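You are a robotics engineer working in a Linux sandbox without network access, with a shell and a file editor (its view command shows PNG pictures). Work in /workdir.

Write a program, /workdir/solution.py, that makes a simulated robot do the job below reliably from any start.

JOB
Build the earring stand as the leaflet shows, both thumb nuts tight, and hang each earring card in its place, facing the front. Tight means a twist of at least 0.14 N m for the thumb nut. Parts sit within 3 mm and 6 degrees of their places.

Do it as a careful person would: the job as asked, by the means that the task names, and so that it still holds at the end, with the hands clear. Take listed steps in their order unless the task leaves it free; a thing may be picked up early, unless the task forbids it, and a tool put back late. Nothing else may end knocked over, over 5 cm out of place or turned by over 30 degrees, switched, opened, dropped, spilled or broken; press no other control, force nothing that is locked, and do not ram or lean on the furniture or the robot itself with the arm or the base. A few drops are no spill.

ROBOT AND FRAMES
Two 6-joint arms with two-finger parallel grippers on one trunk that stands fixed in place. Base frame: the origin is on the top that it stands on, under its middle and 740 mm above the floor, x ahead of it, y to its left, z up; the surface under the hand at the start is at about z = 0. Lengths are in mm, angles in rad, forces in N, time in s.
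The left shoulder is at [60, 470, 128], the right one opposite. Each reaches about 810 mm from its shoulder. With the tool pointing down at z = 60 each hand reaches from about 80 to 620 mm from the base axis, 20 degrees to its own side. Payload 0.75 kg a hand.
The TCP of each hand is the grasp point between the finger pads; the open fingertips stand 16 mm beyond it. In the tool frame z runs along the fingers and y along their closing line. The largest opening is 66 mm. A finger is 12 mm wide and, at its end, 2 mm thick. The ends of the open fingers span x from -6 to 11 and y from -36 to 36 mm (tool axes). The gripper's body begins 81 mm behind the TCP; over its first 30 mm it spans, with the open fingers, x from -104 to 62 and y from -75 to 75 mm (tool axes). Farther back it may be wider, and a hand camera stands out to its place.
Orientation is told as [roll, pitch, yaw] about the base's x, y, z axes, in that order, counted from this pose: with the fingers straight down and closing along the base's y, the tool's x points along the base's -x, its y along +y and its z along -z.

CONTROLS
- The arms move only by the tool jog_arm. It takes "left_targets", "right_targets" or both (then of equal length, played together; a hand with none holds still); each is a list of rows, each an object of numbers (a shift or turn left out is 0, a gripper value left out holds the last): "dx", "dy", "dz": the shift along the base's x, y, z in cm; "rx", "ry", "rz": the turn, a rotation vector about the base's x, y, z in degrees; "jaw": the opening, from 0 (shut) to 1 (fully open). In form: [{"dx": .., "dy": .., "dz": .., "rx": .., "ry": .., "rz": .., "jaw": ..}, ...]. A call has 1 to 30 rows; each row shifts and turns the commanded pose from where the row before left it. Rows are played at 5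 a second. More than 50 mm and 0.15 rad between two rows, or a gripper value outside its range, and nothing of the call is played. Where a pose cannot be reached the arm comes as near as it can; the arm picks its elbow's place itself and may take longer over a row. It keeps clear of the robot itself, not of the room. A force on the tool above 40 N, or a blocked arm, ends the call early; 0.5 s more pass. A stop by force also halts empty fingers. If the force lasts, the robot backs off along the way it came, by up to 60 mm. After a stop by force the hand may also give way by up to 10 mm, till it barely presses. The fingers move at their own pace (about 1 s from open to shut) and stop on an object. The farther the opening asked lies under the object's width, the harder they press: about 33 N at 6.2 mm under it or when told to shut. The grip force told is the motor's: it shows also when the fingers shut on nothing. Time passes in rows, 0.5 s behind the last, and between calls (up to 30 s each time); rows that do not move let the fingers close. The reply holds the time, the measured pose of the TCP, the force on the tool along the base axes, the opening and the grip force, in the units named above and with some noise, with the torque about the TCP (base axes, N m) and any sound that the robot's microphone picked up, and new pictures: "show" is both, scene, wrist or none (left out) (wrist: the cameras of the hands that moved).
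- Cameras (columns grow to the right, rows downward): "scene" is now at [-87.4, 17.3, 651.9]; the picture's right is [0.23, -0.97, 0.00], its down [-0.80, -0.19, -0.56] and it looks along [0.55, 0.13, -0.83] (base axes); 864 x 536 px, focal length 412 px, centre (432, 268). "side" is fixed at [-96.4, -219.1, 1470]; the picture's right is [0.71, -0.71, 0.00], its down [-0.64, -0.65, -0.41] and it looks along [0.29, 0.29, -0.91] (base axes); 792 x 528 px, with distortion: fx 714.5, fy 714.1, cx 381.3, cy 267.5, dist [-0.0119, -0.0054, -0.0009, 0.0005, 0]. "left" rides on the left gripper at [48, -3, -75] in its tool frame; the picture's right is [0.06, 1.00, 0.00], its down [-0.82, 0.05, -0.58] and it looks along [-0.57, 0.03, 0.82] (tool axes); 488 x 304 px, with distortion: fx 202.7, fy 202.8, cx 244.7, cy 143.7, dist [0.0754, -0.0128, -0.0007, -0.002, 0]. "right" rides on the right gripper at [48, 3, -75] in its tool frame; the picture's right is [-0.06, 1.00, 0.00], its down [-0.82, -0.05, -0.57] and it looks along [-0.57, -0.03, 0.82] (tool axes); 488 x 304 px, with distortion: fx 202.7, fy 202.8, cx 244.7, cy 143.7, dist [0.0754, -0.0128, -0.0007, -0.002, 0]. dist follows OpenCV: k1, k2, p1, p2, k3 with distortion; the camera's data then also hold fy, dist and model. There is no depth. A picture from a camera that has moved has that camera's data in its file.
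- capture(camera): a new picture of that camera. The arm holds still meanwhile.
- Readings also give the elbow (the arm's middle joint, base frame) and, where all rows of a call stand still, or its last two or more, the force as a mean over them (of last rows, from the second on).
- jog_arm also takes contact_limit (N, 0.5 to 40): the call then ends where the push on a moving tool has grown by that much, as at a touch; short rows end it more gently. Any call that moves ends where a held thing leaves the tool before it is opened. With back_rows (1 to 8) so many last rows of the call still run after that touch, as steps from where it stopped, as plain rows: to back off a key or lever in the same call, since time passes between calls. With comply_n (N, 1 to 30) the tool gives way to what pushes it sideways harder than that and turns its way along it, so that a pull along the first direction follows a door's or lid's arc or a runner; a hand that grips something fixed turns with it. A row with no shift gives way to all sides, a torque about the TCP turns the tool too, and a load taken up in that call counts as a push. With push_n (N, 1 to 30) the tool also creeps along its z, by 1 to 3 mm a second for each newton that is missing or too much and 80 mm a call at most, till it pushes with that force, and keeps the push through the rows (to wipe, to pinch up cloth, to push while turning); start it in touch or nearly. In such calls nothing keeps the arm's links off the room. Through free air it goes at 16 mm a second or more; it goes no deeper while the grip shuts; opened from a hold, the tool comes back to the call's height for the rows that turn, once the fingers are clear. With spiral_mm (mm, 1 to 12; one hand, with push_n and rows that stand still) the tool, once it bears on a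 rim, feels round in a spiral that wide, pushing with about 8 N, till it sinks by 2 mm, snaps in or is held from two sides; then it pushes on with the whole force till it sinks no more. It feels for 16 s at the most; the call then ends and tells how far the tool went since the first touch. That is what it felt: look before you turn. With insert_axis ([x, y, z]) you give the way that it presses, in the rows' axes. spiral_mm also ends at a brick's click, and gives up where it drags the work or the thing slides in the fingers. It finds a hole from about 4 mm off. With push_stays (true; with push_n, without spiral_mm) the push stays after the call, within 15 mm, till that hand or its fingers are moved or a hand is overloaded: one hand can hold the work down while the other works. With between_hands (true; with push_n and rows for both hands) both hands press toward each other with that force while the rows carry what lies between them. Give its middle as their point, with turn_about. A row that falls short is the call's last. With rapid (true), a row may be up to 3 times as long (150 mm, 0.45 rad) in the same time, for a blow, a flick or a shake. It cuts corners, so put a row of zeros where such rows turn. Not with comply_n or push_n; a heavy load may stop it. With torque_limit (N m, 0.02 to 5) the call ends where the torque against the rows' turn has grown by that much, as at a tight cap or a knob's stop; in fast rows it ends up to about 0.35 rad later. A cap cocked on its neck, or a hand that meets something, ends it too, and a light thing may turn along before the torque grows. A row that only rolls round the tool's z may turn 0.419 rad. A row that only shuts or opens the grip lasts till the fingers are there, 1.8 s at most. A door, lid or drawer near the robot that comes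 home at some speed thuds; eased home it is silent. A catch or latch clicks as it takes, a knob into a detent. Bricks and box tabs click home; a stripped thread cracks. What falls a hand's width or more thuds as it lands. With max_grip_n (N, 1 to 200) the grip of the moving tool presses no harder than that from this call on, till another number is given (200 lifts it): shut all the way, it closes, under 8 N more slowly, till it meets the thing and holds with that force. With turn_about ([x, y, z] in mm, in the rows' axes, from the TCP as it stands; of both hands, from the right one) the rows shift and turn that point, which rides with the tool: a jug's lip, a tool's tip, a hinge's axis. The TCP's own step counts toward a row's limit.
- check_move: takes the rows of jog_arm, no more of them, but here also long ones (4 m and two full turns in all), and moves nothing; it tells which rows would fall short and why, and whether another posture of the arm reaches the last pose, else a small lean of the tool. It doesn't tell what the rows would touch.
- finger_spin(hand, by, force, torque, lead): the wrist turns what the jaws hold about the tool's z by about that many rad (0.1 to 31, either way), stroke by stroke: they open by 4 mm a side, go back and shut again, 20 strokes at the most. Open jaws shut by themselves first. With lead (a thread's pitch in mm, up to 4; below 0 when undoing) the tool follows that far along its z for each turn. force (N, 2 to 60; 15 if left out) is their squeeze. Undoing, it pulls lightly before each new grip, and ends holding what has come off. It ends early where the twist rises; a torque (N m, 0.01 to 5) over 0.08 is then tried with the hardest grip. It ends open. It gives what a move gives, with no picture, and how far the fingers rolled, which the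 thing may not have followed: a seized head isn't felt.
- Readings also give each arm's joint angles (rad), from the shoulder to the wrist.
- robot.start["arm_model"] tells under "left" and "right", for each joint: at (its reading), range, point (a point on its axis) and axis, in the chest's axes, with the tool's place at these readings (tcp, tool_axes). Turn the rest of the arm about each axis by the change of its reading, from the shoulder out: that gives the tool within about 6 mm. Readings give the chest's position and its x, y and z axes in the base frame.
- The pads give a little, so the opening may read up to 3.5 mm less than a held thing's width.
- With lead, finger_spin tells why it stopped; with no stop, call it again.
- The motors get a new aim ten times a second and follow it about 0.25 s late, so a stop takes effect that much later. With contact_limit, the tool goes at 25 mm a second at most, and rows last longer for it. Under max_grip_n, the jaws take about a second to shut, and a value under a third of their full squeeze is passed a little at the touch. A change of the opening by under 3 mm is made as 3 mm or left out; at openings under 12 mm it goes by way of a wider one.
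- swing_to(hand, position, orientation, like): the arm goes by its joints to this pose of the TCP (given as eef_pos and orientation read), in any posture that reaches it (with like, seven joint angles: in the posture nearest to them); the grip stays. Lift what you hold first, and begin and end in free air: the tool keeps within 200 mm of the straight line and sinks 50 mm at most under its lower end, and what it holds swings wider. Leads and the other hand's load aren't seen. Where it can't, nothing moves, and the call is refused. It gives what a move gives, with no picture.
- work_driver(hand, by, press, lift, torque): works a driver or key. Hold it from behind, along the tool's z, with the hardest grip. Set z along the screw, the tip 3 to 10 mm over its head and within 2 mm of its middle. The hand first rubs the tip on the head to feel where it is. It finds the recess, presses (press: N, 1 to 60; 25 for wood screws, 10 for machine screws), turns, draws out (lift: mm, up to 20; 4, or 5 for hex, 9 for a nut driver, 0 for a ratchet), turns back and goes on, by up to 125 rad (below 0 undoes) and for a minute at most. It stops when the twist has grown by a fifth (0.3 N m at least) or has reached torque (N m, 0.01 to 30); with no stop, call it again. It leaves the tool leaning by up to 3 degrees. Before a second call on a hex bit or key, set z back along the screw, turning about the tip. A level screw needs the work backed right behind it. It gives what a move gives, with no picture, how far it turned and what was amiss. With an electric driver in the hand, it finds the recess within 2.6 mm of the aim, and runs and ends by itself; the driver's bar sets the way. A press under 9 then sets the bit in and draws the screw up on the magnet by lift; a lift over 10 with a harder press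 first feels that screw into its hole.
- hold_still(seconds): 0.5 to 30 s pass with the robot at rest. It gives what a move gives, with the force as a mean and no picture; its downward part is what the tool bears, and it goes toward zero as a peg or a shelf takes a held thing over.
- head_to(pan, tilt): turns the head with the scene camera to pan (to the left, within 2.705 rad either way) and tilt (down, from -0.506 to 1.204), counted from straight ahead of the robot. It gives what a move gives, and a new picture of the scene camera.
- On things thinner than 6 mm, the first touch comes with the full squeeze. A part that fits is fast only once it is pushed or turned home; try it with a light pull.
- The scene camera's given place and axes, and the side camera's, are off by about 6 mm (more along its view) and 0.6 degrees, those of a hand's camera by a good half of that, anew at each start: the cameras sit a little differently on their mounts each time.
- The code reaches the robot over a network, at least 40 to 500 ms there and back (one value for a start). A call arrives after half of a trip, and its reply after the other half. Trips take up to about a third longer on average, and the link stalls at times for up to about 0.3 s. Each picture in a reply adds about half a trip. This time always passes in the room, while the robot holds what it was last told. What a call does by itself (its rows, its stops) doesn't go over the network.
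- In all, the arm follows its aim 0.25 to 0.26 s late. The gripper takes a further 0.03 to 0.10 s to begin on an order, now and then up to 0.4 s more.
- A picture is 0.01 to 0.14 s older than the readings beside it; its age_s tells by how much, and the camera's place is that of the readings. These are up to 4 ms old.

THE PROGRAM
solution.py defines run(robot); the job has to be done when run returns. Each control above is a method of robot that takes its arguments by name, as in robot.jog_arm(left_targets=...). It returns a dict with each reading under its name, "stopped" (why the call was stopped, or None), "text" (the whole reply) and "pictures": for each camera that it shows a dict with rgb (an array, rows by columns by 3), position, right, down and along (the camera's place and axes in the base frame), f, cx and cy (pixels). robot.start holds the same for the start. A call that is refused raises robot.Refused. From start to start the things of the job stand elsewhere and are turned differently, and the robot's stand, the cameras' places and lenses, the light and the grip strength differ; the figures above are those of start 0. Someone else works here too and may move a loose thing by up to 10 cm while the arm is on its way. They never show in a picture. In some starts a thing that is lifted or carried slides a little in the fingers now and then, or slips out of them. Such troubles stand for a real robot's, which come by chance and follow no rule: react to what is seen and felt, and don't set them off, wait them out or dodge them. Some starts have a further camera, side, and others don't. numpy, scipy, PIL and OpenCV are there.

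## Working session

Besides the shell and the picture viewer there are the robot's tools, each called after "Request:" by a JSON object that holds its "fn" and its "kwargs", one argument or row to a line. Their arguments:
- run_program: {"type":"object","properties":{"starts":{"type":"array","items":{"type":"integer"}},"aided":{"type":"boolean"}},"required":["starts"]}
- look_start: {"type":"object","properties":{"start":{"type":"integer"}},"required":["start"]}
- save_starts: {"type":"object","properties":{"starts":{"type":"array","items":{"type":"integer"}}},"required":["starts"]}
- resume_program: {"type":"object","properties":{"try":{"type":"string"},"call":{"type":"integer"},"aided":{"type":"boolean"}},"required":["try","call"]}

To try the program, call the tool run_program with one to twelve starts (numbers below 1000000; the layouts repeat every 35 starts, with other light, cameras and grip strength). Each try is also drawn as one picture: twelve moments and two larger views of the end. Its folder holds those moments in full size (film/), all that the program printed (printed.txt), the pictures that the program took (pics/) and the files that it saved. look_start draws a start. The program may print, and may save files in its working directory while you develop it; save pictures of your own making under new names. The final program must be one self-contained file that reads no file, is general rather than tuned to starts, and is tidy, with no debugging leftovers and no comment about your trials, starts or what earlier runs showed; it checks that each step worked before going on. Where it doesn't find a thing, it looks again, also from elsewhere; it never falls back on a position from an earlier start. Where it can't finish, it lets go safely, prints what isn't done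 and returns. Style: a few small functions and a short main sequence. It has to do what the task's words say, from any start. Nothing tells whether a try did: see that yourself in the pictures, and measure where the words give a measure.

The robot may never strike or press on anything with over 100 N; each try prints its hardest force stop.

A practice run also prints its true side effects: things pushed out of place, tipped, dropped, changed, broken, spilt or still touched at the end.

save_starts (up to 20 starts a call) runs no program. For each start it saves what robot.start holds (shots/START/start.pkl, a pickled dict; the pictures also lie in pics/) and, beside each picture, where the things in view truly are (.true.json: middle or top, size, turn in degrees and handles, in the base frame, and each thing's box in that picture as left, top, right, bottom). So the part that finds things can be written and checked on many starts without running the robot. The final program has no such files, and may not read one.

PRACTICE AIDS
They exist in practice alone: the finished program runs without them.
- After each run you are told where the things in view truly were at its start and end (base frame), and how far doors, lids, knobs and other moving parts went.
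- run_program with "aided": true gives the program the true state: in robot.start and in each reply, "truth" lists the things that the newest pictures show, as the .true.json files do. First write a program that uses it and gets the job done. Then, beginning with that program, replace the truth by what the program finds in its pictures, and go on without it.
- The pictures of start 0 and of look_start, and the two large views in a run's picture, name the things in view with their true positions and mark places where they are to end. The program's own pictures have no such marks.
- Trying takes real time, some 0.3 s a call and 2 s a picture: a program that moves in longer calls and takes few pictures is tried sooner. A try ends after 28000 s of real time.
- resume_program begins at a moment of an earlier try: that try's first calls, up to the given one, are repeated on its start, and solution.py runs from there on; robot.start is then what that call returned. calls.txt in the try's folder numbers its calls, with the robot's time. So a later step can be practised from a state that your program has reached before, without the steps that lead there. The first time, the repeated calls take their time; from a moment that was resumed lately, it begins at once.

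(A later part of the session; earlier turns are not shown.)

```bash
cd /workdir && cat src/a_geom.py src/b_parts.py src/c_view.py
```

```text
import cv2
import numpy as np
from numpy.linalg import inv, norm
from scipy.spatial import cKDTree
from scipy.spatial.transform import Rotation


# ---------------------------------------------------------------- poses (4x4, mm)

def pose(at=(0, 0, 0), rpy=(0, 0, 0)):
    m = np.eye(4)
    m[:3, :3] = Rotation.from_euler("xyz", rpy, degrees=True).as_matrix()
    m[:3, 3] = at
    return m


def from_vec(v):
    m = np.eye(4)
    m[:3, :3] = Rotation.from_rotvec(v[3:]).as_matrix()
    m[:3, 3] = v[:3]
    return m


def to_vec(m):
    return np.r_[m[:3, 3], Rotation.from_matrix(m[:3, :3]).as_rotvec()]


def place(m, points):
    return np.asarray(points, float) @ m[:3, :3].T + m[:3, 3]


def adjoint(m):
    """Carries a small motion (shift, turn) from the frame m into its parent frame."""
    r = m[:3, :3]
    return np.block([[r, np.cross(m[:3, 3], r.T).T], [np.zeros((3, 3)), r]])


def spread(mm, deg):
    """Covariance of a small motion with these standard deviations."""
    return np.diag(np.r_[np.broadcast_to(mm, 3), np.radians(np.broadcast_to(deg, 3))] ** 2)


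def moved(cov, m):
    return adjoint(m) @ cov @ adjoint(m).T


def unit(v):
    return v / np.maximum(norm(v, axis=-1, keepdims=True), 1e-9)


# ---------------------------------------------------------------- shapes

class Shape:
    """Flat faces (corners, normal, colour) and edges (two ends, the normals of both sides)."""

    def __init__(self, faces=(), edges=()):
        self.faces, self.edges = list(faces), list(edges)

    def __add__(self, other):
        return Shape(self.faces + other.faces, self.edges + other.edges)

    def at(self, m):
        r = m[:3, :3]
        return Shape([(place(m, p), r @ n, c) for p, n, c in self.faces],
                     [np.r_[place(m, e[:2]), e[2:] @ r.T] for e in self.edges])


def loft(lower, upper, colour):
    """The solid between two flat outlines with matching corners."""
    a, b = np.array(lower, float), np.array(upper, float)
    up = unit(np.cross(a, np.roll(a, -1, 0)).sum(0))
    if up @ (b - a).sum(0) < 0:
        a, b, up = a[::-1], b[::-1], -up
    a2, b2 = np.roll(a, -1, 0), np.roll(b, -1, 0)
    out = unit(np.cross(b2 - a, b - a2))
    faces, edges = [(a, -up, colour), (b, up, colour)], []
    for i, n in enumerate(out):
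        faces.append((np.array([a[i], a2[i], b2[i], b[i]]), n, colour))
        edges += [np.array([a[i], a2[i], n, -up]), np.array([b[i], b2[i], n, up]),
                  np.array([a[i], b[i], n, out[i - 1]])]
    return Shape(faces, edges)


def plate(outline, axis, lo, hi, colour):
    return loft(np.insert(np.array(outline, float), axis, lo, 1),
                np.insert(np.array(outline, float), axis, hi, 1), colour)


def rectangle(x0, x1, y0, y1):
    return [(x0, y0), (x1, y0), (x1, y1), (x0, y1)]


def circle(x, y, r, n=16):
    t = np.arange(n) * 2 * np.pi / n
    return np.c_[x + r * np.cos(t), y + r * np.sin(t)]


def box(x0, x1, y0, y1, z0, z1, colour):
    return plate(rectangle(x0, x1, y0, y1), 2, z0, z1, colour)


def patch(outline, z, colour):
    """A hole or mark in a level face."""
    p, up = np.insert(np.array(outline, float), 2, z + 0.05, 1), np.array([0, 0, 1.])
    return Shape([(p, up, colour)], [np.array([a, b, up, 0 * up]) for a, b in zip(p, np.roll(p, -1, 0))])


# ---------------------------------------------------------------- the parts (mm)
# Stand frame: x to the right and y to the back as seen from the front, z up from the table.

NEAR = 12
TABLE, WALNUT, BIRCH, STEEL = (200, 170, 110), (100, 72, 62), (200, 165, 105), (150, 150, 150)
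HOLE, RUBBER, MASK, BRASS = (30, 22, 18), (35, 35, 35), (4, 4, 4), (200, 160, 50)
SHADE, PAPER = (90, 68, 40), (235, 235, 235)
CARD_COLOURS = {"black": (35, 35, 40), "cream": (200, 195, 165), "teal": (20, 135, 140), "pink": (215, 130, 165)}
TOP, SIDE_X, STUD_Y, STUD_TOP, FOOT = 16, 85, -72, 33, 8
NOTCHES = [(-24, 62), (14, 90), (52, 118), (78, 146)]  # (y, height) on a side: three rails, the sign


def notch(at, level, half, depth, chamfer):
    c = np.sign(depth) * chamfer
    return [(at - half - chamfer, level), (at - half, level + c), (at - half, level + depth),
            (at + half, level + depth), (at + half, level + c), (at + half + chamfer, level)]


def base_shape():
    shape = box(-104, 104, -90, 90, 0, TOP, WALNUT)
    for x in (-SIDE_X, SIDE_X):
        shape += patch(rectangle(x - 3.45, x + 3.45, 23.5, 64.5), TOP, HOLE)
        shape += plate(circle(x, STUD_Y, 2.55), 2, TOP, STUD_TOP, STEEL)
    return shape


def side_shape():
    outline = [(-56, 0)]
    for y, z in NOTCHES:
        outline += [(y - 12 if z < 140 else 68, z), *notch(y, z, 1.87, -8, 0.8), (min(y + 12, 87), z)]
    outline += [(87, 0), (64, 0), (64, -10), (24, -10), (24, 0)]
    return (plate(outline, 0, -3, 3, BIRCH) + box(-11, 11, -83, -50, 0, FOOT, BIRCH)
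            + patch(circle(0, STUD_Y, 3), FOOT, HOLE))


def bar_shape(height, colour):
    outline = [(-98, 0), *notch(-SIDE_X, 0, 3.5, 6, 2.3), *notch(SIDE_X, 0, 3.5, 6, 2.3), (98, 0)]
    return plate(outline + [(98, height), (-98, height)], 1, -1.5, 1.5, colour)


def rack_shape():
    shape = box(-56, 128, -108, 92, 0, 16, BIRCH)
    for y in (-66, 50):
        for x0, x1 in ((26, 34), (38, 60), (64, 86), (90, 112), (116, 124)):
            shape += box(x0, x1, y - 4, y + 4, 16, 29.5, BIRCH)
    return shape


def card_shape(colour):
    """The origin is under the middle of the hook, where the rail's top comes."""
    outline = [(-3.95, -48.4), (-2.35, -48.4), (-2.35, 0), (2.35, 0), (2.35, -6), (4.2, -10), (5.2, -9.5),
               (3.95, -6), (3.95, 1.6), (-3.95, 1.6)]
    return plate(outline, 0, -18, 18, CARD_COLOURS[colour])


def tray_shape():
    shape = box(-78, 78, -80, 80, 0, 18, BIRCH)
    for y in (-56, 0, 56):
        shape += patch(rectangle(-78, 78, y - 2.4, y + 2.4), 18, SHADE)
    return shape


def fingers(width, colour=MASK):
    """Both fingers in the tool frame: all of them as a mask, or their tapered ends to be fitted."""
    rings = [(-0.9, 9.1, 0.07, 1.3, 15.3), (-17.4, 18.7, 4.7, 22.4, -32), (-26, 27, 7, 28, -56), (-22, 22, 5, 28, -80)]
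    shape = Shape()
    for sign in (-1, 1):
        ends = [[(x, sign * (y + width / 2), r[4]) for x, y in rectangle(*r[:4])] for r in rings]
        for lower, upper in zip(ends, ends[1:] if colour == MASK else ends[1:2]):
            shape += loft(lower, upper, colour)
    shape.edges = [e for e in shape.edges if e[:2, 2].max() > 0
                   and not any(p[0] > 15 and abs(p[1]) < width / 2 + 10 for p in e[:2])]
    return shape


BASE, SIDE, RACK = base_shape(), side_shape(), rack_shape()
TRAY, CARDS = tray_shape(), {colour: card_shape(colour) for colour in CARD_COLOURS}
NUT_FAR = plate(circle(0, 0, 10.5, 24), 2, 3.5, 12, BRASS) + patch(circle(0, 0, 2.75), 12, HOLE)
NUT = Shape(NUT_FAR.faces) + patch(circle(0, 0, 10.25, 24), 13.2, SHADE) + patch(circle(0, 0, 2.9), 13.3, HOLE)
LEAFLET = box(-205, 205, 0, 1.5, 0, 310, PAPER).at(pose(rpy=(-33, 0, 0)))
RAIL, SIGN = bar_shape(20, BIRCH), bar_shape(46, WALNUT)


# ---------------------------------------------------------------- pictures

class View:
    """A picture without lens distortion, in which shapes can be drawn and fitted."""

    def __init__(self, picture):
        self.focal = np.array([picture["f"], picture.get("fy", picture["f"])])
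        self.centre = np.array([picture["cx"], picture["cy"]])
        k = np.diag([*self.focal, 1.])
        k[:2, 2] = self.centre
        self.size = np.array(picture["rgb"].shape[1::-1])
        maps = cv2.initUndistortRectifyMap(k, np.array(picture.get("dist", np.zeros(5)), float), None, k,
                                           tuple(self.size), cv2.CV_32FC1)
        self.rgb = cv2.remap(picture["rgb"], *maps, cv2.INTER_CUBIC, borderMode=cv2.BORDER_REPLICATE)
        self.valid = ((maps[0] > 2) & (maps[0] < self.size[0] - 3) & (maps[1] > 2) & (maps[1] < self.size[1] - 3))
        self.light = self.rgb.astype(np.float32) + 18
        u, _, v = np.linalg.svd(np.c_[picture["right"], picture["down"], picture["along"]])
        self.pose = np.eye(4)
        self.pose[:3, :3], self.pose[:3, 3] = u @ v, picture["position"]

    def pixels(self, points):
        return points[..., :2] / np.maximum(points[..., 2:], 1e-3) * self.focal + self.centre

    def rays(self, uv):
        xy = (np.asarray(uv, float) - self.centre) / self.focal
        return np.concatenate([xy, np.ones_like(xy[..., :1])], -1)

    def sample(self, image, uv):
        uv = uv.astype(np.float32)
        return cv2.remap(image, uv[..., 0], uv[..., 1], cv2.INTER_LINEAR, borderMode=cv2.BORDER_REPLICATE)

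    def lookup(self, image, uv):
        u, v = np.moveaxis(np.clip(np.rint(uv), 0, self.size - 1).astype(int), -1, 0)
        return image[v, u]

    def draw(self, bodies):
        """For (shape, pose in the camera frame) pairs: the face seen in each pixel, and for each
        face its body, its plane (dotted with a ray it gives 1 / depth) and its expected log colour."""
        w, h = self.size
        face, near = np.zeros((h, w), int), np.zeros((h, w), np.float32)
        body, planes, colours = [-1], [np.zeros(3)], [TABLE]
        xs, ys = (np.arange(w) - self.centre[0]) / self.focal[0], (np.arange(h) - self.centre[1]) / self.focal[1]
        for k, (shape, m) in enumerate(bodies):
            for corners, normal, colour in shape.faces:
                n = m[:3, :3] @ normal
                corners = place(m, corners)
                offset = n @ corners[0]
                if offset > -1e-3 or corners[:, 2].max() < NEAR:
                    continue
                uv = self.pixels(clip_near(corners))
                (x0, y0), (x1, y1) = np.clip([uv.min(0), uv.max(0) + 2], 0, self.size).astype(int)
                if x1 <= x0 or y1 <= y0:
                    continue
                inside = np.zeros((y1 - y0, x1 - x0), np.uint8)
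                cv2.fillPoly(inside, [np.rint((uv - (x0, y0)) * 16).astype(np.int32)], 1, shift=4)
                plane = n / offset
                here = plane[0] * xs[x0:x1] + plane[1] * ys[y0:y1, None] + plane[2]
                here = np.minimum(here, 1 / max(corners[:, 2].min(), NEAR))
                front = (inside > 0) & (here > near[y0:y1, x0:x1])
                near[y0:y1, x0:x1][front], face[y0:y1, x0:x1][front] = here[front], len(body)
                body.append(k)
                planes.append(plane)
                colours.append(np.array(colour) * (0.62 + 0.38 * (self.pose[2, :3] @ n)))
        return face, np.array(body), np.array(planes), np.log(np.array(colours) + 18)

    def edge_points(self, shape, m, drawing, step=5.):
        """Points on the shape's visible edges, with their direction in the picture and expected contrast."""
        face, body, planes, colours = drawing
        e = np.array(shape.edges)
        eye = inv(m)[:3, 3] - e[:, 0]
        front = np.einsum("eij,ej->ei", e[:, 2:], eye) > 0
        crease = (e[:, 2] * e[:, 3]).sum(1) < 0.87
        e = e[front.any(1) & (crease | ~front.all(1))]
        count = np.ceil(norm(e[:, 1] - e[:, 0], axis=1) / 0.5).astype(int)
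        which = np.repeat(np.arange(len(e)), count)
        share = np.concatenate([(np.arange(n) + 0.5) / n for n in count])[:, None]
        along = e[which, 1] - e[which, 0]
        points = e[which, 0] + share * along
        q = place(m, points)
        uv = self.pixels(q)
        run = self.pixels(place(m, points + along / count[which, None])) - uv
        seen = (q[:, 2] > NEAR) & self.lookup(self.valid, uv)
        length = np.cumsum(norm(run, axis=1) * seen) // step
        keep = np.flatnonzero(seen & (np.diff(length, prepend=0) > 0))
        points, q, uv, tangent = points[keep], q[keep], uv[keep], unit(run[keep])
        normal = tangent[:, ::-1] * (-1, 1)
        sides = [self.lookup(face, uv + s * 1.6 * normal) for s in (-1, 1)]
        hidden = (planes[self.lookup(face, uv)] * q).sum(1) > 1.02
        hidden &= np.any([(planes[s] * q).sum(1) > 1.02 for s in sides], 0)
        alike = (norm(planes[sides[0]] - planes[sides[1]], axis=1) < 1e-6) & (
            colours[sides[0]] == colours[sides[1]]).all(1)
        masked = cv2.dilate((colours[:, 0] < np.log(MASK[0] + 18.5))[face].astype(np.uint8), np.ones((7, 7)))
        ok = ~hidden & ~alike & (self.lookup(masked, uv) == 0)
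        return points[ok], normal[ok], (colours[sides[1]] - colours[sides[0]])[ok]

    def edge_strength(self, uv, normal, contrast, reach):
        """Across each point, in half pixels: how strongly the picture steps as expected (0 to 1)."""
        across = np.arange(-2 * reach - 1, 2 * reach + 2)[None, :, None] / 2 * normal[:, None]
        tangent = normal[:, None, ::-1] * (1, -1)
        strip = np.mean([self.sample(self.light, uv[:, None] + across + t * tangent) for t in range(-2, 3)], 0)
        step, rise = np.log(strip[:, 2:] / strip[:, :-2]), norm(strip[:, 2:] - strip[:, :-2], axis=2)
        size = norm(step, axis=2)
        agree = np.einsum("nkc,nc->nk", step, unit(contrast)) / np.maximum(size, 1e-6)
        trust = np.where(agree > -0.2, 1, 1 - np.clip(norm(contrast, axis=1, keepdims=True) / 0.5 - 0.3, 0, 0.8))
        left, mid, right = rise[:, :-2], rise[:, 1:-1], rise[:, 2:]
        peak = np.pad((mid >= left) & (mid > right), ((0, 0), (1, 1)))
        fine = np.pad(0.5 * (left - right) / np.minimum(left - 2 * mid + right, -1e-6), ((0, 0), (1, 1)))
        strength = peak * trust * (trust * size) ** 2 / ((trust * size) ** 2 + 0.07 ** 2)
        return strength, (np.arange(size.shape[1]) + np.clip(fine, -1, 1)) / 2 - reach

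    def slopes(self, m, points, normal):
        """Pixels that each point moves across its edge for a small motion of its body."""
        q = place(m, points)
        g = normal * self.focal / q[:, 2:]
        g = np.c_[g, -(g * q[:, :2]).sum(1) / q[:, 2]] @ m[:3, :3]
        return np.c_[g, np.cross(points, g)]


def clip_near(corners):
    if corners[:, 2].min() >= NEAR:
        return corners
    out = []
    for a, b in zip(corners, np.roll(corners, -1, 0)):
        if a[2] >= NEAR:
            out.append(a)
        if (a[2] >= NEAR) != (b[2] >= NEAR):
            out.append(a + (b - a) * (NEAR - a[2]) / (b[2] - a[2]))
    return np.array(out)


def best_motion(strength, where, slopes, cov, offset, search):
    """The small motion that brings most points onto edges; with search, sought over the whole of cov."""
    reach = (strength.shape[1] - 1) / 4
    rows, weight = np.arange(len(slopes)), inv(cov)

    def polish(x, widths):
        for width in widths:
            fit = strength * np.exp(-0.5 * ((where - (slopes @ x)[:, None]) / width) ** 2)
            k = fit.argmax(1)
            w = fit[rows, k] / (fit[rows, k] + 0.2) * 0.6 / width ** 2
            information = slopes.T @ (slopes * w[:, None])
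            x = np.linalg.solve(information + weight, slopes.T @ (w * where[rows, k]) - weight @ offset)
        return fit[rows, k].sum() - (x + offset) @ weight @ (x + offset), x, information, fit[rows, k]

    starts = [np.zeros(6)]
    if search:
        rng, root, grid = np.random.default_rng(0), np.linalg.cholesky(cov), np.arange(strength.shape[1]) / 2
        tries = rng.normal(size=(3000, 6)) * 1.2
        for width, scatter in ((3., 0.4), (1.8, 0.15), (1.2, 0.)):
            kernel = np.exp(-0.5 * ((grid[:, None] - grid) / width) ** 2)
            soft = np.pad(np.tanh(strength @ kernel), ((0, 0), (1, 1))).astype(np.float32)
            soft[:, 1:-1] -= 0.5 * soft[:, 1:-1].mean(1, keepdims=True)
            k = np.clip(np.rint(((tries @ root.T - offset) @ slopes.T + reach) * 2) + 1, 0, soft.shape[1] - 1)
            best = tries[np.argsort((tries ** 2).sum(1) - soft[rows, k.astype(int)].sum(1))[:30]]
            tries = np.repeat(best, 60, 0) + rng.normal(size=(1800, 6)) * scatter
        starts += list(best[::2] @ root.T - offset)
    return max((polish(x, (2, 1.5, 1, 1, 0.8, 0.8)) for x in starts), key=lambda result: result[0])[1:]


class Fit:
    """Moves a shape from its guessed pose in the camera frame onto the edges in a view.
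    cov is the doubt of the guess, in the shape's frame; others are bodies that may hide it."""

    def __init__(self, view, shape, guess, cov, others=(), search=True):
        self.pose, self.cov, self.information = guess, cov, np.zeros((6, 6))
        self.count, self.share = 0, 0.
        for wide in (search, False, False):
            if wide or self.count == 0 or norm(slopes @ x) > 0.7 * np.sqrt(self.count):
                drawing = view.draw([(shape, self.pose), *others])
                points, normal, contrast = view.edge_points(shape, self.pose, drawing)
            self.count = len(points)
            if self.count < 8:
                self.share = 0.
                return
            slopes = view.slopes(self.pose, points, normal)
            doubt = np.sqrt(((slopes @ cov) * slopes).sum(1))
            reach = int(np.clip(3 * np.percentile(doubt, 90), 5, 45)) if wide else 5
            strength, where = view.edge_strength(view.pixels(place(self.pose, points)), normal, contrast, reach)
            x, self.information, match = best_motion(strength, where, slopes, cov,
                                                     to_vec(inv(guess) @ self.pose), wide)
            self.pose = self.pose @ from_vec(x)
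        self.points, self.match, self.share = points, match, match.mean()
        self.cov = inv(self.information + inv(cov))
```

```bash
cd /workdir && cat src/c_wsearch.py src/d_arm.py src/e_world.py
```

```text
def edge_maps(view, others):
    """How strongly the picture brightens near each pixel, for 16 directions; and the same for either sense."""
    level = cv2.GaussianBlur(np.log(view.light), (0, 0), 0.7)
    gx, gy = (cv2.Sobel(level, cv2.CV_32F, *order) / 4 for order in ((1, 0), (0, 1)))
    k = (gx ** 2 + gy ** 2).argmax(2)[..., None]
    gx, gy = (np.take_along_axis(g, k, 2)[..., 0] for g in (gx, gy))
    size = np.hypot(gx, gy) + 1e-6
    strength = size ** 2 / (size ** 2 + 0.12 ** 2) * view.valid * (view.draw(others)[0] == 0)
    maps = []
    for angle in np.arange(16) * np.pi / 8:
        facing = np.clip((gx * np.cos(angle) + gy * np.sin(angle)) / size, 0, 1) ** 8
        near = cv2.blur(cv2.dilate((strength * facing).astype(np.float32), np.ones((3, 3))), (3, 3))
        maps.append(np.pad(near - 0.8 * cv2.blur(near, (21, 21)), 1))
    maps = np.array(maps)
    return np.concatenate([maps, np.maximum(maps[:8], maps[8:])])


def candidates(view, maps, shape, centre, reach, turns):
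    """Poses of a shape that stands within reach of the centre, by how well its edges match; the best first."""
    to_view = inv(view.pose)
    step = 2.4 * place(to_view, centre[:3, 3])[2] / view.focal[0]
    shifts = np.stack(np.meshgrid(*[np.arange(-reach, reach + 1, step)] * 2, [0]), -1).reshape(-1, 3)
    in_view, found = (shifts @ to_view[:3, :3].T).astype(np.float32), []
    for turn in turns:
        m = to_view @ pose(centre[:3, 3], (0, 0, turn)) @ pose(-centre[:3, 3]) @ centre
        points, normal, contrast = view.edge_points(shape, m, view.draw([(shape, m)]), 2.)
        if len(points) < 8:
            continue
        some = np.linspace(0, len(points) - 1, min(len(points), 130)).astype(int)
        rise = contrast[some].mean(1)
        kind = np.rint(np.arctan2(*(normal[some] * np.where(rise < 0, -1, 1)[:, None]).T[::-1]) * 8 / np.pi).astype(int)
        kind = np.where(abs(rise) > 0.45, kind % 16, 16 + kind % 8)
        for fine in (-8, -4, 0, 4, 8) if len(turns) > 1 else (0,):
            m = pose(centre[:3, 3], (0, 0, turn + fine)) @ pose(-centre[:3, 3]) @ centre
            uv = view.pixels(place(to_view @ m, points[some]).astype(np.float32) + in_view[:, None])
            u, v = np.moveaxis(np.clip(uv + 1.5, 0, view.size + 1).astype(int), -1, 0)
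            score = maps[kind, v, u].mean(1)
            found += [(score[k], pose(shifts[k]) @ m) for k in np.argsort(-score)[:40]]
    best = []
    for _, m in sorted(found, key=lambda item: -item[0]):
        if all(norm(to_vec(inv(other) @ m) / (15, 15, 15, 1, 1, 0.3)) > 1 for other in best):
            best.append(m)
            if len(best) == 8:
                break
    return best


def likeness(view, shape, m, others):
    """How well the colours of a shape at this pose, and of the table round it, go with the picture's (-1 to 1)."""
    face, body, _, colours = view.draw([(shape, m), *others])
    own = (body[face] == 0).astype(np.uint8)
    area = (cv2.dilate(own, np.ones((7, 7))) > 0) & (body[face] <= 0) & view.valid
    if area.sum() < 20:
        return 0.
    expected, seen = colours[face[area]], np.log(view.light[area])
    expected, seen = expected - expected.mean(0), seen - seen.mean(0)
    return (expected * seen).sum() / max(norm(expected) * norm(seen), 1e-6)


def find(view, shape, centre, reach, others, least):
    """The pose of a shape that stands on the table within reach of the centre, or None."""
    best = None
    for m in candidates(view, edge_maps(view, others), shape, pose((*centre, 0)), reach, range(0, 360, 20))[:3]:
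        cov = moved(spread(5, 0.6), inv(m) @ view.pose) + spread((3, 3, 0.1), (0.1, 0.1, 2))
        fit = Fit(view, shape, inv(view.pose) @ m, cov, others)
        score = fit.share + likeness(view, shape, fit.pose, others)
        if score > least:
            least, best = score, view.pose @ fit.pose
    return best


# ---------------------------------------------------------------- the arm

DOWN = np.diag([-1., 1, -1, 1])
CAMERA = pose((48, -3, -75)) @ from_vec(np.r_[0, 0, 0, np.radians([-28.06, -26.44, 83.61])])
TIP = pose((-4, 0, -15.3))  # from between the fingertips to the TCP
JOINTS = [0, 1, 3, 4, 5, 6]
BANDS = np.radians([0.2, 0.5, 0.4, 0.1, 0.12, 0.25])  # how far each joint stops short of its aim


class Trouble(Exception):
    """A step did not work."""


class Arm:
    """Moves an arm along paths of joint angles. It learns how far the joints sag and lag, and aims ahead by that."""

    def __init__(self, robot, hand):
        self.robot, self.hand = robot, hand
        model = robot.start["arm_model"][hand]
        chest = np.array(robot.start["chest position"])
        self.zero, self.range = np.array(model["at"])[JOINTS], np.array(model["range"])[JOINTS]
        self.axes, self.points = unit(np.array(model["axis"])[JOINTS]), np.array(model["point"])[JOINTS] + chest
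        self.home = pose(model["tcp"] + chest)
        self.home[:3, :3] = Rotation.from_matrix(np.array(model["tool_axes"]).T).as_matrix()
        self.shoulder = self.points[1]
        self.read(robot.start)
        self.lag = np.r_[np.zeros(6), np.radians([1, 0.5]), BANDS]
        self.doubt = np.diag(np.r_[np.zeros(6), np.radians([0.4, 0.3]), BANDS / 3] ** 2)
        self.restart()

    def chain(self, q):
        """The tool's pose at these joint angles, and how it shifts and turns with each of them."""
        r, t, axes, points = np.eye(3), np.zeros(3), [], []
        for axis, point, angle in zip(self.axes, self.points, q - self.zero):
            axes.append(r @ axis)
            points.append(r @ point + t)
            turn = cv2.Rodrigues(axis * angle)[0]
            r, t = r @ turn, t + r @ (point - turn @ point)
        m = np.eye(4)
        m[:3, :3], m[:3, 3] = r @ self.home[:3, :3], r @ self.home[:3, 3] + t
        return m, np.c_[np.cross(axes, m[:3, 3] - np.array(points)), axes].T

    def posture(self, tool):
        """The joint angles for a pose, with the elbow up."""
        out = tool[:3, 3] - self.shoulder
        swing = -np.arctan2(out[1], out[0])
        q = np.array([swing, 0.3, 1.3, 0, 1.5, swing + turn_about_z(tool @ DOWN)])
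        for _ in range(14):
            m, jacobian = self.chain(q)
            step = np.linalg.solve(jacobian, difference(tool, m))
            q = q + step * min(1, 0.5 / max(abs(step).max(), 1e-9))
            if abs(step).max() < 2e-3:
                return np.r_[q[:5], wrap(q[5])]
        raise Trouble("a pose is out of the arm's reach")

    def read(self, reply):
        self.reply, self.width = reply, reply[self.hand + "_grip_width"]
        self.q = self.posture(pose(reply[self.hand + "_eef_pos"], np.degrees(reply[self.hand + "_orientation"])) @ DOWN)

    def paced(self, waypoints, speed):
        """Joint angles, row by row, that lead through the waypoints, easing in and out."""
        waypoints = np.array([self.goal, *waypoints])
        places = np.array([self.chain(q)[0][:3, 3] for q in waypoints])
        times = np.maximum(norm(np.diff(places, axis=0), axis=1) / speed, abs(np.diff(waypoints, axis=0)).max(1) / 0.125)
        times = np.r_[0, np.cumsum(times + 1e-6)]
        count = int(np.ceil(times[-1] + min(times[-1], 2)))
        pace = np.minimum(np.minimum(np.arange(count) + 1, count - np.arange(count)), 3)
        return np.array([np.interp(np.cumsum(pace) / pace.sum() * times[-1], times, j) for j in waypoints.T]).T

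    def lags(self, q):
        """What each figure of the lag adds to the joints' aim: an offset of the command, sag and friction."""
        tool, jacobian = self.chain(q)
        axes, sag = np.eye(6), np.zeros((6, 2))
        axes[3:, 3:], sag[1, 0], sag[2, 1] = tool[:3, :3], jacobian[2, 1] / 500, jacobian[2, 2] / 300
        return np.c_[np.linalg.solve(jacobian, axes), sag, np.diag(self.way)]

    def restart(self):
        """At first, and after a stop, the arm is aimed about where it is."""
        self.goal, self.way, self.missed = self.q, np.zeros(6), np.zeros(6)
        self.lag[:6], self.doubt[:6], self.doubt[:, :6] = 0, 0, 0
        self.doubt[:6, :6] = spread(2.5, 0.7)
        self.command = self.chain(self.q + self.lags(self.q) @ self.lag)[0]

    def rows(self, path, nudge=0):
        """The rows that take the arm's goal along a path."""
        rows = []
        for q in path:
            moving = abs(q - self.goal) > 8e-4
            self.goal, self.way = np.where(moving, q, self.goal), np.where(moving, np.sign(q - self.goal), self.way)
            before, self.command = self.command, self.chain(self.goal + self.lags(self.goal) @ self.lag + nudge)[0]
            step = difference(self.command, before)
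            parts = int(max(norm(step[:3]) / 49, norm(step[3:]) / 0.148)) + 1
            rows += [row(step / parts) for _ in range(parts)]
        return rows

    def roll(self, angle, rate):
        """The rows that turn the last joint alone to this angle, by rate degrees each."""
        turn = self.chain(self.goal + self.lags(self.goal)[:, 6:] @ self.lag[6:])[1][3:, 5] * (angle - self.goal[5])
        self.command[:3, :3] = Rotation.from_rotvec(turn).as_matrix() @ self.command[:3, :3]
        self.goal, count = np.r_[self.goal[:5], angle], int(norm(turn) / np.radians(rate)) + 1
        return [row(np.r_[0, 0, 0, turn / count]) for _ in range(count)]

    def relax(self):
        """The rows that leave the arm resting where it is, pulling in no direction."""
        self.goal, self.way = self.q, np.zeros(6)
        return self.rows([self.q])

    def send(self, rows, **options):
        """Plays rows; tells whether they ran to their end."""
        rows = rows + [{}]
        for k in range(0, len(rows), 30):
            self.read(self.robot.jog_arm(**{self.hand + "_targets": rows[k:k + 30]}, **options))
            if self.reply["stopped"]:
                self.restart()
                return False
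        return True

    def follow(self, path, jaw=None, pressing=False, nudge=0):
        """Plays a path. When pressing, the aim stays beyond where the tool has come to rest."""
        start, rows = self.q, self.rows(path, nudge) or [{}]
        if jaw is not None:
            rows[len(rows) // 2].update(opening(jaw))
        if not self.send(rows):
            raise Trouble("a move was cut short: " + self.reply["stopped"])
        if not pressing:
            self.missed, h = wrap(self.goal - self.q), self.lags(self.goal)
            noise = np.where(abs(self.q - start) > 0.01, 0.0035, 0.01) + np.maximum(abs(self.missed) - 0.02, 0)
            gain = self.doubt @ h.T @ inv(h @ self.doubt @ h.T + np.diag(noise ** 2))
            self.lag, self.doubt = self.lag + gain @ (self.missed + nudge), self.doubt - gain @ h @ self.doubt
            self.doubt[:6, :6] += spread(0.15, 0.03)
            self.goal = self.q

    def grip(self, width):
        self.send([opening(width)])

    def twist(self):
        """The torque against a clockwise turn of the fingers."""
        return -self.chain(self.q)[0][:3, 2] @ self.reply[self.hand + "_torque"]


def row(step):
    return dict(zip(("dx", "dy", "dz", "rx", "ry", "rz"), np.r_[step[:3] / 10, np.degrees(step[3:])].tolist()))


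def opening(width):
    return {"jaw": min(width / 66, 1.)}


def difference(a, b):
    """The shift and the turn, along the base's axes, that take pose b to pose a."""
    return np.r_[a[:3, 3] - b[:3, 3], Rotation.from_matrix(a[:3, :3] @ b[:3, :3].T).as_rotvec()]


def turn_about_z(m):
    return np.arctan2(m[1, 0], m[0, 0])


def wrap(angle):
    return (angle + np.pi) % (2 * np.pi) - np.pi


def hand_at(tips, yaw=0, pitch=0, roll=0):
    """The tool's pose with the fingertips at a point, pointing down; at yaw 0 its camera is on the -x side."""
    return pose(tips, (roll, pitch, yaw)) @ DOWN @ TIP


def raised(m, height):
    return pose((0, 0, height)) @ m


# ---------------------------------------------------------------- where things are

class World:
    """A Kalman filter over the errors of the arm's readings, the hand camera's mount and the places of
    the three things that lie flat on the table. Every fit in a hand picture refines all of them."""

    OFFSET, FLEX, SHIFT, MOUNT, PLAY = slice(0, 6), slice(6, 8), slice(8, 11), slice(11, 17), slice(17, 26)
    FLAT = {"stand": slice(26, 29), "rack": slice(29, 32), "tray": slice(32, 35)}
    PLAY_SIZE = np.r_[np.radians([0.1, 0.1, 0.15, 0.4, 0.3, 0.2]), 0.5, 0.5, 0.7]

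    def __init__(self, arm):
        self.arm, self.x, self.seen_at = arm, np.zeros(35), arm.q
        self.cov = np.diag(np.r_[np.radians([1.5, 1.5, 2, 2, 3, 3, 0.5, 0.5]), [2] * 3, [3] * 3,
                                 np.radians([0.5] * 3), self.PLAY_SIZE, [1] * 9] ** 2)

    def put(self, name, m, mm, deg):
        s = self.FLAT[name]
        self.x[s] = m[0, 3], m[1, 3], turn_about_z(m)
        self.cov[s], self.cov[:, s] = 0, 0
        self.loosen(name, mm, deg)

    def loosen(self, name, mm, deg):
        self.cov[self.FLAT[name], self.FLAT[name]] += np.diag([mm, mm, np.radians(deg)]) ** 2

    def error(self, q, x):
        flex = np.r_[0, x[self.FLEX] * (np.sin(q[1]), np.sin(q[1] + q[2]) - 1), 0, 0, 0]
        return x[self.OFFSET] + x[self.PLAY][:6] + flex

    def shift(self, x):
        return pose(x[self.SHIFT] + x[self.PLAY][6:])

    def tool_at(self, q, x=None):
        x = self.x if x is None else x
        return self.shift(x) @ self.arm.chain(q + self.error(q, x))[0]

    def joints(self, tool):
        """What the joints read when the tool truly is at this pose."""
        q = self.arm.posture(inv(self.shift(self.x)) @ tool)
        q -= self.error(q - self.error(q, self.x), self.x)
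        if q[2] < 0.36 or (q[:5] < self.arm.range[:5, 0]).any() or (q[:5] > self.arm.range[:5, 1] - 0.02).any():
            raise Trouble("a pose is out of the arm's reach")
        return np.r_[q[:5], wrap(q[5])]

    def where(self, name="tool", x=None):
        x = self.x if x is None else x
        if name == "table":
            return np.eye(4)
        if name in self.FLAT:
            v = x[self.FLAT[name]]
            return from_vec([v[0], v[1], 0, 0, 0, v[2]])
        tool = self.tool_at(self.arm.q, x)
        return tool if name == "tool" else tool @ from_vec(x[self.MOUNT]) @ CAMERA

    def seen(self, name, x=None):
        return inv(self.where("camera", x)) @ self.where(name, x)

    def forget_play(self):
        keep = np.ones(len(self.x))
        keep[self.PLAY] = 0.97 * np.exp(-abs(self.arm.q - self.seen_at).max() / 0.4)
        self.x, self.cov, self.seen_at = self.x * keep, self.cov * np.outer(keep, keep), self.arm.q
        self.cov[self.PLAY, self.PLAY] += np.diag((1 - keep[self.PLAY] ** 2) * self.PLAY_SIZE ** 2)

    def doubt(self, name):
        guess = self.seen(name)
        h = np.array([to_vec(inv(guess) @ self.seen(name, self.x + d)) for d in np.eye(len(self.x)) * 1e-5]).T * 1e5
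        return guess, h, h @ self.cov @ h.T + spread(0.1, 0.04)

    def observe(self, view, name, shape, others, least=0.45):
        guess, h, cov = self.doubt(name)
        fit = Fit(view, shape, guess, cov, others)
        if fit.share >= least:
            gain = self.cov @ h.T @ inv(cov)
            self.x = self.x + gain @ to_vec(inv(guess) @ fit.pose)
            self.cov = self.cov - gain @ (cov - fit.cov) @ gain.T
        return fit
```

```bash
cd /workdir && cat src/f_cell.py src/g_survey.py src/h_sides.py src/i_nuts.py
```

```text
# ---------------------------------------------------------------- the hand among the parts

class Part:
    """A thing with its pose in a frame: the stand, the rack, the tray, the table or the tool."""

    def __init__(self, name, shape, frame, at=np.eye(4)):
        self.name, self.shape, self.frame, self.at = name, shape, frame, at
        lines = [edge[:2] for edge in shape.edges]
        for corners, _, _ in shape.faces:
            if len(corners) == 4:
                lines += list(np.linspace(corners[:2], corners[:1:-1], int(norm(corners[2] - corners[1]) / 25) + 1))
        points = np.concatenate([np.linspace(a, b, int(norm(b - a) / 12) + 2) for a, b in lines])
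        self.outline = points[np.unique(np.round(points / 4), axis=0, return_index=True)[1]]


class Cell:
    """The left arm, its camera and all the parts."""

    def __init__(self, robot):
        self.robot, self.arm = robot, Arm(robot, "left")
        self.world, self.parts, self.view = World(self.arm), [], None

    def add(self, *part):
        self.parts.append(Part(*part))
        return self.parts[-1]

    def where(self, part):
        return self.world.where(part.frame) @ part.at

    def within(self, part, frame):
        return inv(self.world.where(frame)) @ self.where(part)

    def hand_over(self, part, frame):
        part.at, part.frame = self.within(part, frame), frame

    def bodies(self, parts):
        frames = {frame: self.world.seen(frame) for frame in {part.frame for part in parts}}
        return [(fingers(self.arm.width), self.world.seen("tool"))] + [(p.shape, frames[p.frame] @ p.at) for p in parts]

    def look(self, *frames):
        """Takes a hand picture and refines the places of these frames; tells how well each was seen."""
        self.view = View(self.robot.capture(camera="left")["pictures"]["left"])
        self.world.forget_play()
        return [self.observe(frame) for frame in frames]

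    def observe(self, frame):
        self.view.pose = self.world.where("camera")
        if frame == "tool":
            return self.world.observe(self.view, frame, fingers(self.arm.width, RUBBER), []).share
        shape = sum((part.shape.at(part.at) for part in self.parts if part.frame == frame), Shape())
        return self.world.observe(self.view, frame, shape, self.bodies([p for p in self.parts if p.frame != frame])).share

    def track(self, frame):
        """Takes a hand picture in which this frame has to be found, though it may have shifted."""
        self.look()
        for mm, deg in ((1.5, 0.5), (4, 1.5), (10, 4)):
            self.world.loosen(frame, mm, deg)
            if self.observe(frame) >= 0.45:
                return
        raise Trouble(f"the {frame} is not where it was")

    def seize(self, part, width):
        """Shuts the fingers on a part that is this thick."""
        opened = self.arm.width
        self.arm.grip(0)
        if abs(self.arm.width - width) > 1.5:
            self.arm.grip(opened)
            raise Trouble(f"the {part.name} is not between the fingers")
        self.hand_over(part, "tool")

    def locate(self, part, cov, least=0.45):
        """Refines a part's pose within its frame from the last picture."""
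        frame, self.view.pose = self.world.seen(part.frame), self.world.where("camera")
        fit = Fit(self.view, part.shape, frame @ part.at, cov, self.bodies([p for p in self.parts if p is not part]))
        if fit.share >= least:
            part.at = inv(frame) @ fit.pose
        return fit.share >= least

    def straight(self, target, end):
        """Poses along the straight way from the arm's goal to a target with the joint angles end."""
        start, here = self.arm.goal, self.world.tool_at(self.arm.goal)[:3, 3]
        count = int(max(norm(target[:3, 3] - here) / 20, abs(end - start).max() / 0.2)) + 1
        poses = []
        for share in np.linspace(0, 1, count + 1):
            poses.append(self.world.tool_at(start + share * (end - start)))
            poses[-1][:3, 3] = here + share * (target[:3, 3] - here)
        return poses

    def leaning(self, tool):
        """The pose itself or, where it is out of reach, with the fingers leant outward; and its joint angles."""
        tips = tool @ inv(TIP)
        axis = unit(np.cross(tips[:3, 3] - self.arm.shoulder, (0, 0, 1)))
        for lean in np.radians(np.arange(0, 40, 3)):
            leant = from_vec(np.r_[0, 0, 0, axis * lean]) @ tips
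            leant[:3, 3] = tips[:3, 3]
            try:
                return leant @ TIP, self.world.joints(leant @ TIP)
            except Trouble:
                continue
        raise Trouble("a pose is out of the arm's reach")

    def play(self, poses, speed, **options):
        path = np.array([self.arm.goal] + [self.leaning(m)[1] for m in poses])
        path[:, 5] = np.clip(np.unwrap(path[:, 5]), *(self.arm.range[5] * 0.997))
        self.arm.follow(self.arm.paced(path[1:], speed), **options)

    def go(self, *targets, speed=15, **options):
        """Short straight moves through the targets."""
        poses = [self.world.tool_at(self.arm.goal)]
        for target in targets:
            start, step = poses[-1], to_vec(inv(poses[-1]) @ target)
            count = int(max(norm(step[:3]) / 20, norm(step[3:]) / 0.2)) + 1
            poses += [start @ from_vec(step * (k + 1) / count) for k in range(count)]
        self.play(poses[1:], speed, **options)

    def settle(self, target, mm, tries=3):
        """Goes to the target, and again until the tool rests within mm of it."""
        nudge = 0
        for _ in range(tries):
            self.go(target, nudge=nudge)
            if norm(difference(target, self.world.where())[:3] * (1, 1, 0.6)) < mm:
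                return
            nudge = nudge + np.clip(0.4 * self.arm.missed, -0.003, 0.003)

    def hand_columns(self, width):
        """The underside of the hand and its load, as points in the tool frame with a radius each."""
        columns = [(52, 0, -62, 28), (-76, 0, -81, 38), (0, 0, -81, 40)]
        for s in (-1, 1):
            columns += [(4, s * width / 2, 15, 8), (0, s * (width / 2 + 8), -8, 16), (0, s * (width / 2 + 14), -32, 22),
                        (0, s * (width / 2 + 17), -56, 28), (0, s * 50, -81, 35)]
        load = [np.c_[place(p.at, p.outline), np.zeros(len(p.outline))] for p in self.parts if p.frame == "tool"]
        return np.concatenate([columns, *load])

    def obstacles(self, but=()):
        points = np.concatenate([place(self.where(p), p.outline) for p in self.parts if p.frame != "tool" and p not in but])
        return points, cKDTree(points[:, :2])

    def lift_needed(self, tool, columns, obstacles, margin):
        """How far the tool must rise to pass over everything within the margin."""
        points, tree = obstacles
        under = place(tool, columns[:, :3])
        near = tree.query_ball_point(under[:, :2], columns[:, 3] + margin)
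        return max(points[k, 2].max(initial=0) - z for k, z in zip(near, under[:, 2]))

    def travel(self, target, jaw=None, **options):
        """Goes to the target over everything that stands in the way: straight up, across, straight down."""
        poses = self.straight(*self.leaning(target))
        columns, obstacles = self.hand_columns(max(self.arm.width, jaw or 0)), self.obstacles()
        need = np.array([m[2, 3] + max(self.lift_needed(m, columns, obstacles, 20) + 18, 0) for m in poses])
        need = np.maximum(need, np.maximum(np.r_[need[1:], 0], np.r_[0, need[:-1]]))
        need = np.minimum(np.maximum.accumulate(need), np.maximum.accumulate(need[::-1])[::-1])
        up, down = ([raised(poses[k], z) for z in np.arange(0, need[k] - poses[k][2, 3], 25)] for k in (0, -1))
        across = [raised(m, z - m[2, 3]) for m, z in zip(poses, need)]
        self.play(up[1:] + across + down[::-1], 38, jaw=jaw, **options)

    def awkwardness(self, tool, width, but=()):
        """A mark for a pose: the lean that it needs, a wrist near its limit and a lack of room count against it."""
        try:
            leant, q = self.leaning(tool)
        except Trouble:
            return 100
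        columns, obstacles = self.hand_columns(width), self.obstacles(but)
        cramped = sum(self.lift_needed(leant, columns, obstacles, margin) > 0 for margin in (-4, 0, 3, 6, 10, 15))
        strained = 12 * max(0.65 - q[2], 0) + 40 * max(abs(q[5]) - 2.8, 0) + abs(q[5]) / 9
        return np.degrees(norm(difference(leant, tool)[3:])) + 3 * cramped + strained

    def carrying(self, part, target):
        """The tool's pose that puts the held part at the target."""
        return target @ inv(part.at)


# ---------------------------------------------------------------- finding things

TRAY_ROWS = [("black", "cream", "teal"), ("cream", "pink", "black"), ("black", "teal", "pink")]
WORK_MIDDLE, WORK_REACH = np.array([310, 220]), 330


def tray_slot(column, row):
    return pose((56 * (column - 1), 56 * (row - 1), 6), (-4, 0, 0)) @ pose((0, 3.15, 48.4))


def list_parts(cell):
    cell.add("base", BASE, "stand")
    cell.add("rack", RACK, "rack")
    cell.add("tray", TRAY, "tray")
    for x in (0, -40):
        cell.add("side", SIDE, "rack", pose((x, -2, 16)))
    for x in (114, 88, 62):
        cell.add("rail", RAIL, "rack", pose((x, -8, 22), (0, 0, 90)))
    cell.add("sign", SIGN, "rack", pose((36, -8, 22), (0, 0, 90)))
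    for row, colours in enumerate(TRAY_ROWS):
        for column, colour in enumerate(colours):
            cell.add(colour, CARDS[colour], "tray", tray_slot(column, row))


def clear_view(arm, position):
    """Takes a hand up and out of the head camera's way."""
    here = arm.chain(arm.q)[0]
    above = pose((*here[:2, 3], max(here[2, 3], 230))) @ DOWN
    arm.follow(arm.paced([arm.posture(above), arm.posture(pose(position) @ DOWN)], 38), jaw=66)


def head_view(cell, pan=0.35):
    reply = cell.robot.head_to(pan=pan, tilt=0.98)
    cell.arm.read(reply)
    return View(reply["pictures"]["scene"])


def shape_of(cell, frame):
    return sum((part.shape.at(part.at) for part in cell.parts if part.frame == frame), Shape())


def seen_from(cell, view, but=None):
    return [(p.shape, inv(view.pose) @ cell.where(p)) for p in cell.parts if p.frame != but]


def find_nuts(cell, view, centre, reach):
    maps = edge_maps(view, seen_from(cell, view))
    return candidates(view, maps, NUT_FAR, pose((*centre, 0)), reach, [0])


def looking_at(point, distance, azimuth, elevation):
    """The tool's pose from which the hand camera has a point in the free part of its picture."""
    ray = pose(rpy=(0, elevation, azimuth))[:3, 0]
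    tool = pose(rpy=(0, elevation - 75, azimuth)) @ DOWN
    return pose(point - ray * distance - tool[:3, :3] @ CAMERA[:3, 3]) @ tool


def survey(cell):
    list_parts(cell)
    clear_view(Arm(cell.robot, "right"), (330, -450, 240))
    clear_view(cell.arm, (200, 640, 270))
    view = head_view(cell)
    for frame, centre in (("stand", (320, 200)), ("rack", (350, 470)), ("tray", (400, 0))):
        m = find(view, shape_of(cell, frame), centre, 190, [], 1.0)
        if m is None:
            raise Trouble(f"the {frame} is not to be seen")
        cell.world.put(frame, m, 8, 1.5)
    for m in find_nuts(cell, view, (270, 60), 180)[:2]:
        cell.add("nut", NUT, "table", m)
    m = candidates(view, edge_maps(view, seen_from(cell, view)), LEAFLET, pose((500, 200, 0), (0, 0, -90)), 130, [0])[0]
    cell.add("leaflet", LEAFLET, "table", view.pose @ Fit(view, LEAFLET, inv(view.pose) @ m, spread((10, 15, 2), (5, 0.3, 3)), seen_from(cell, view)).pose)
    middle = cell.world.where("stand")[:3, 3]
    for azimuth, jaw, frames in ((0, 66, ("tool", "stand", "rack", "tray")), (50, 35, ("tool", "stand", "rack")),
                                 (-70, 66, ("stand", "tray"))):
        cell.travel(looking_at(middle, 250, azimuth, 72), jaw=jaw)
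        cell.look(*frames)


# ---------------------------------------------------------------- the steps

SIDE_GRIP = hand_at((0, -37, 42), 90, -4)


def in_hand(part):
    """The doubt of a held part's pose: it can slide and swivel between the pads."""
    return moved(spread((2, 0.4, 2), (0.5, 2.5, 0.7)), inv(part.at) @ inv(TIP))


def take_side(cell, side):
    cell.travel(raised(cell.where(side) @ SIDE_GRIP, 32), jaw=32)
    cell.track("rack")
    cell.locate(side, spread(1, 1))
    cell.settle(cell.where(side) @ SIDE_GRIP, 2.5)
    cell.seize(side, 5.2)
    cell.go(raised(cell.world.where(), 25))


def seat_side(cell, side, x):
    def at(dx, dy, height, turn=0):
        target = pose((x + dx, STUD_Y + dy, TOP + height), (0, 0, turn)) @ pose((0, -STUD_Y, 0))
        return cell.carrying(side, cell.world.where("stand") @ target)

    def height():
        return place(cell.within(side, "stand"), (0, STUD_Y, 0))[2] - TOP

    cell.travel(at(-np.sign(x) * 18, -12, 28))
    for _ in range(8):
        cell.track("stand")
        cell.locate(side, in_hand(side))
        cell.settle(at(0, 0, 22), 1.2)
        cell.go(at(0, 0, 12), speed=5, pressing=True)
        if height() < 15:
            cell.go(at(0, 0, 5), speed=5, pressing=True)
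            if height() > 7:
                cell.go(*[at(0, 0, 5, turn) for turn in (1.5, -1.5, 0)], speed=2, pressing=True)
        if height() < 7:
            cell.go(at(0, 0, -2), speed=5, pressing=True)
            if height() < 2.5:
                break
        cell.go(at(0, 0, 26), at(-np.sign(x) * 18, -12, 28))
    else:
        raise Trouble("a side does not go onto its stud")
    cell.go(at(0, 0, 0), pressing=True)
    cell.arm.grip(24)
    side.frame, side.at = "stand", pose((x, 0, TOP))
    cell.go(raised(cell.world.where(), 30))




NUT_GRIP = hand_at((-2.5, 0, 5))


def take_nut(cell, nut):
    def grip():
        grips = [(pose(nut.at[:3, 3], (0, 0, yaw)) @ hand_at((-2.5, 0, 5), 0, pitch), pitch)
                 for yaw in range(0, 360, 20) for pitch in (0, 8)]
        return min(grips, key=lambda g: cell.awkwardness(g[0], 40, [nut]) + g[1] / 2)[0]

    cell.travel(raised(grip(), 40), jaw=40)
    cell.look("tool", "stand", "tray")
    if not cell.locate(nut, spread((8, 8, 0.5), 0.1)):
        raise Trouble("a nut is not where it was")
    target = inv(nut.at) @ grip()
    cell.travel(raised(nut.at @ target, 15))
    cell.look("tool")
    if not cell.locate(nut, spread((2, 2, 0.5), 0.1)):
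        raise Trouble("a nut is not where it was")
    cell.settle(nut.at @ target, 1.2)
    nut.at[:3, :3] = pose(rpy=(0, 0, np.degrees(turn_about_z(cell.world.where() @ DOWN))))[:3, :3]
    cell.seize(nut, 20.5)
    cell.go(raised(cell.world.where(), 25))


def stroke_ends(cell, x):
    """The hand's turns, in the stand's frame, between which it can turn a nut without touching the side."""
    middle = cell.leaning(cell.world.where("stand") @ hand_at((x, STUD_Y, 29), -90))[1][5]
    return np.degrees(np.clip(middle + np.radians([40, -40]), -3, 3) - middle) - 90


def start_nut(cell, nut, x):
    first, last = stroke_ends(cell, x)

    def at(height, turn=first, back=0):
        return cell.carrying(nut, cell.world.where("stand") @ pose((x, STUD_Y, height), (0, 0, turn)) @ pose((back, 0, 0)))

    for _ in range(6):
        cell.travel(at(46, back=12))
        cell.track("stand")
        cell.locate(nut, spread((1.5, 0.5, 1), 1))
        cell.settle(at(37), 1.2)
        cell.go(at(27), speed=4, pressing=True)
        if cell.within(nut, "stand")[2, 3] < 30.5:
            break
    else:
        raise Trouble("a nut does not go onto its stud")
    cell.go(at(27, last), pressing=True)
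    cell.arm.grip(32)
    nut.frame, nut.at = "stand", pose((x, STUD_Y, 28))


def tighten_nut(cell, nut, x):
    arm, (first, last) = cell.arm, stroke_ends(cell, x)

    def at():
        return cell.world.where("stand") @ pose((x, STUD_Y, TOP + FOOT + 1), (0, 0, first)) @ NUT_GRIP

    def centre():
        arm.grip(32)
        cell.go(at())
        cell.track("stand")
        cell.locate(nut, spread((0.3, 0.3, 2), 0.1))
        cell.settle(at(), 1.3)
        arm.send(arm.relax())
        return arm.goal[5], arm.goal[5] + np.radians(last - first)

    free = []
    while len(free) * (first - last) < 11 * 360:
        start, end = centre()
        for _ in range(8):
            arm.send([opening(32), *arm.roll(start, 22), {}, opening(0)])
            if not arm.send(arm.roll(end, 12), torque_limit=0.12):
                break
            if arm.width < 19.7:
                break
            free.append(arm.twist())
        else:
            continue
        start, end = centre()
        arm.grip(0)
        twists = [0]
        for angle in np.arange(start, end, -np.radians(3))[1:]:
            arm.send(arm.roll(angle, 2))
            twists.append(arm.twist() - np.median(free))
            if np.mean(twists[-2:]) > 0.21:
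                arm.grip(32)
                nut.at = pose((x, STUD_Y, TOP + FOOT))
                cell.go(raised(cell.world.where(), 20))
                cell.track("stand")
                return
    raise Trouble("a nut does not get tight")
```

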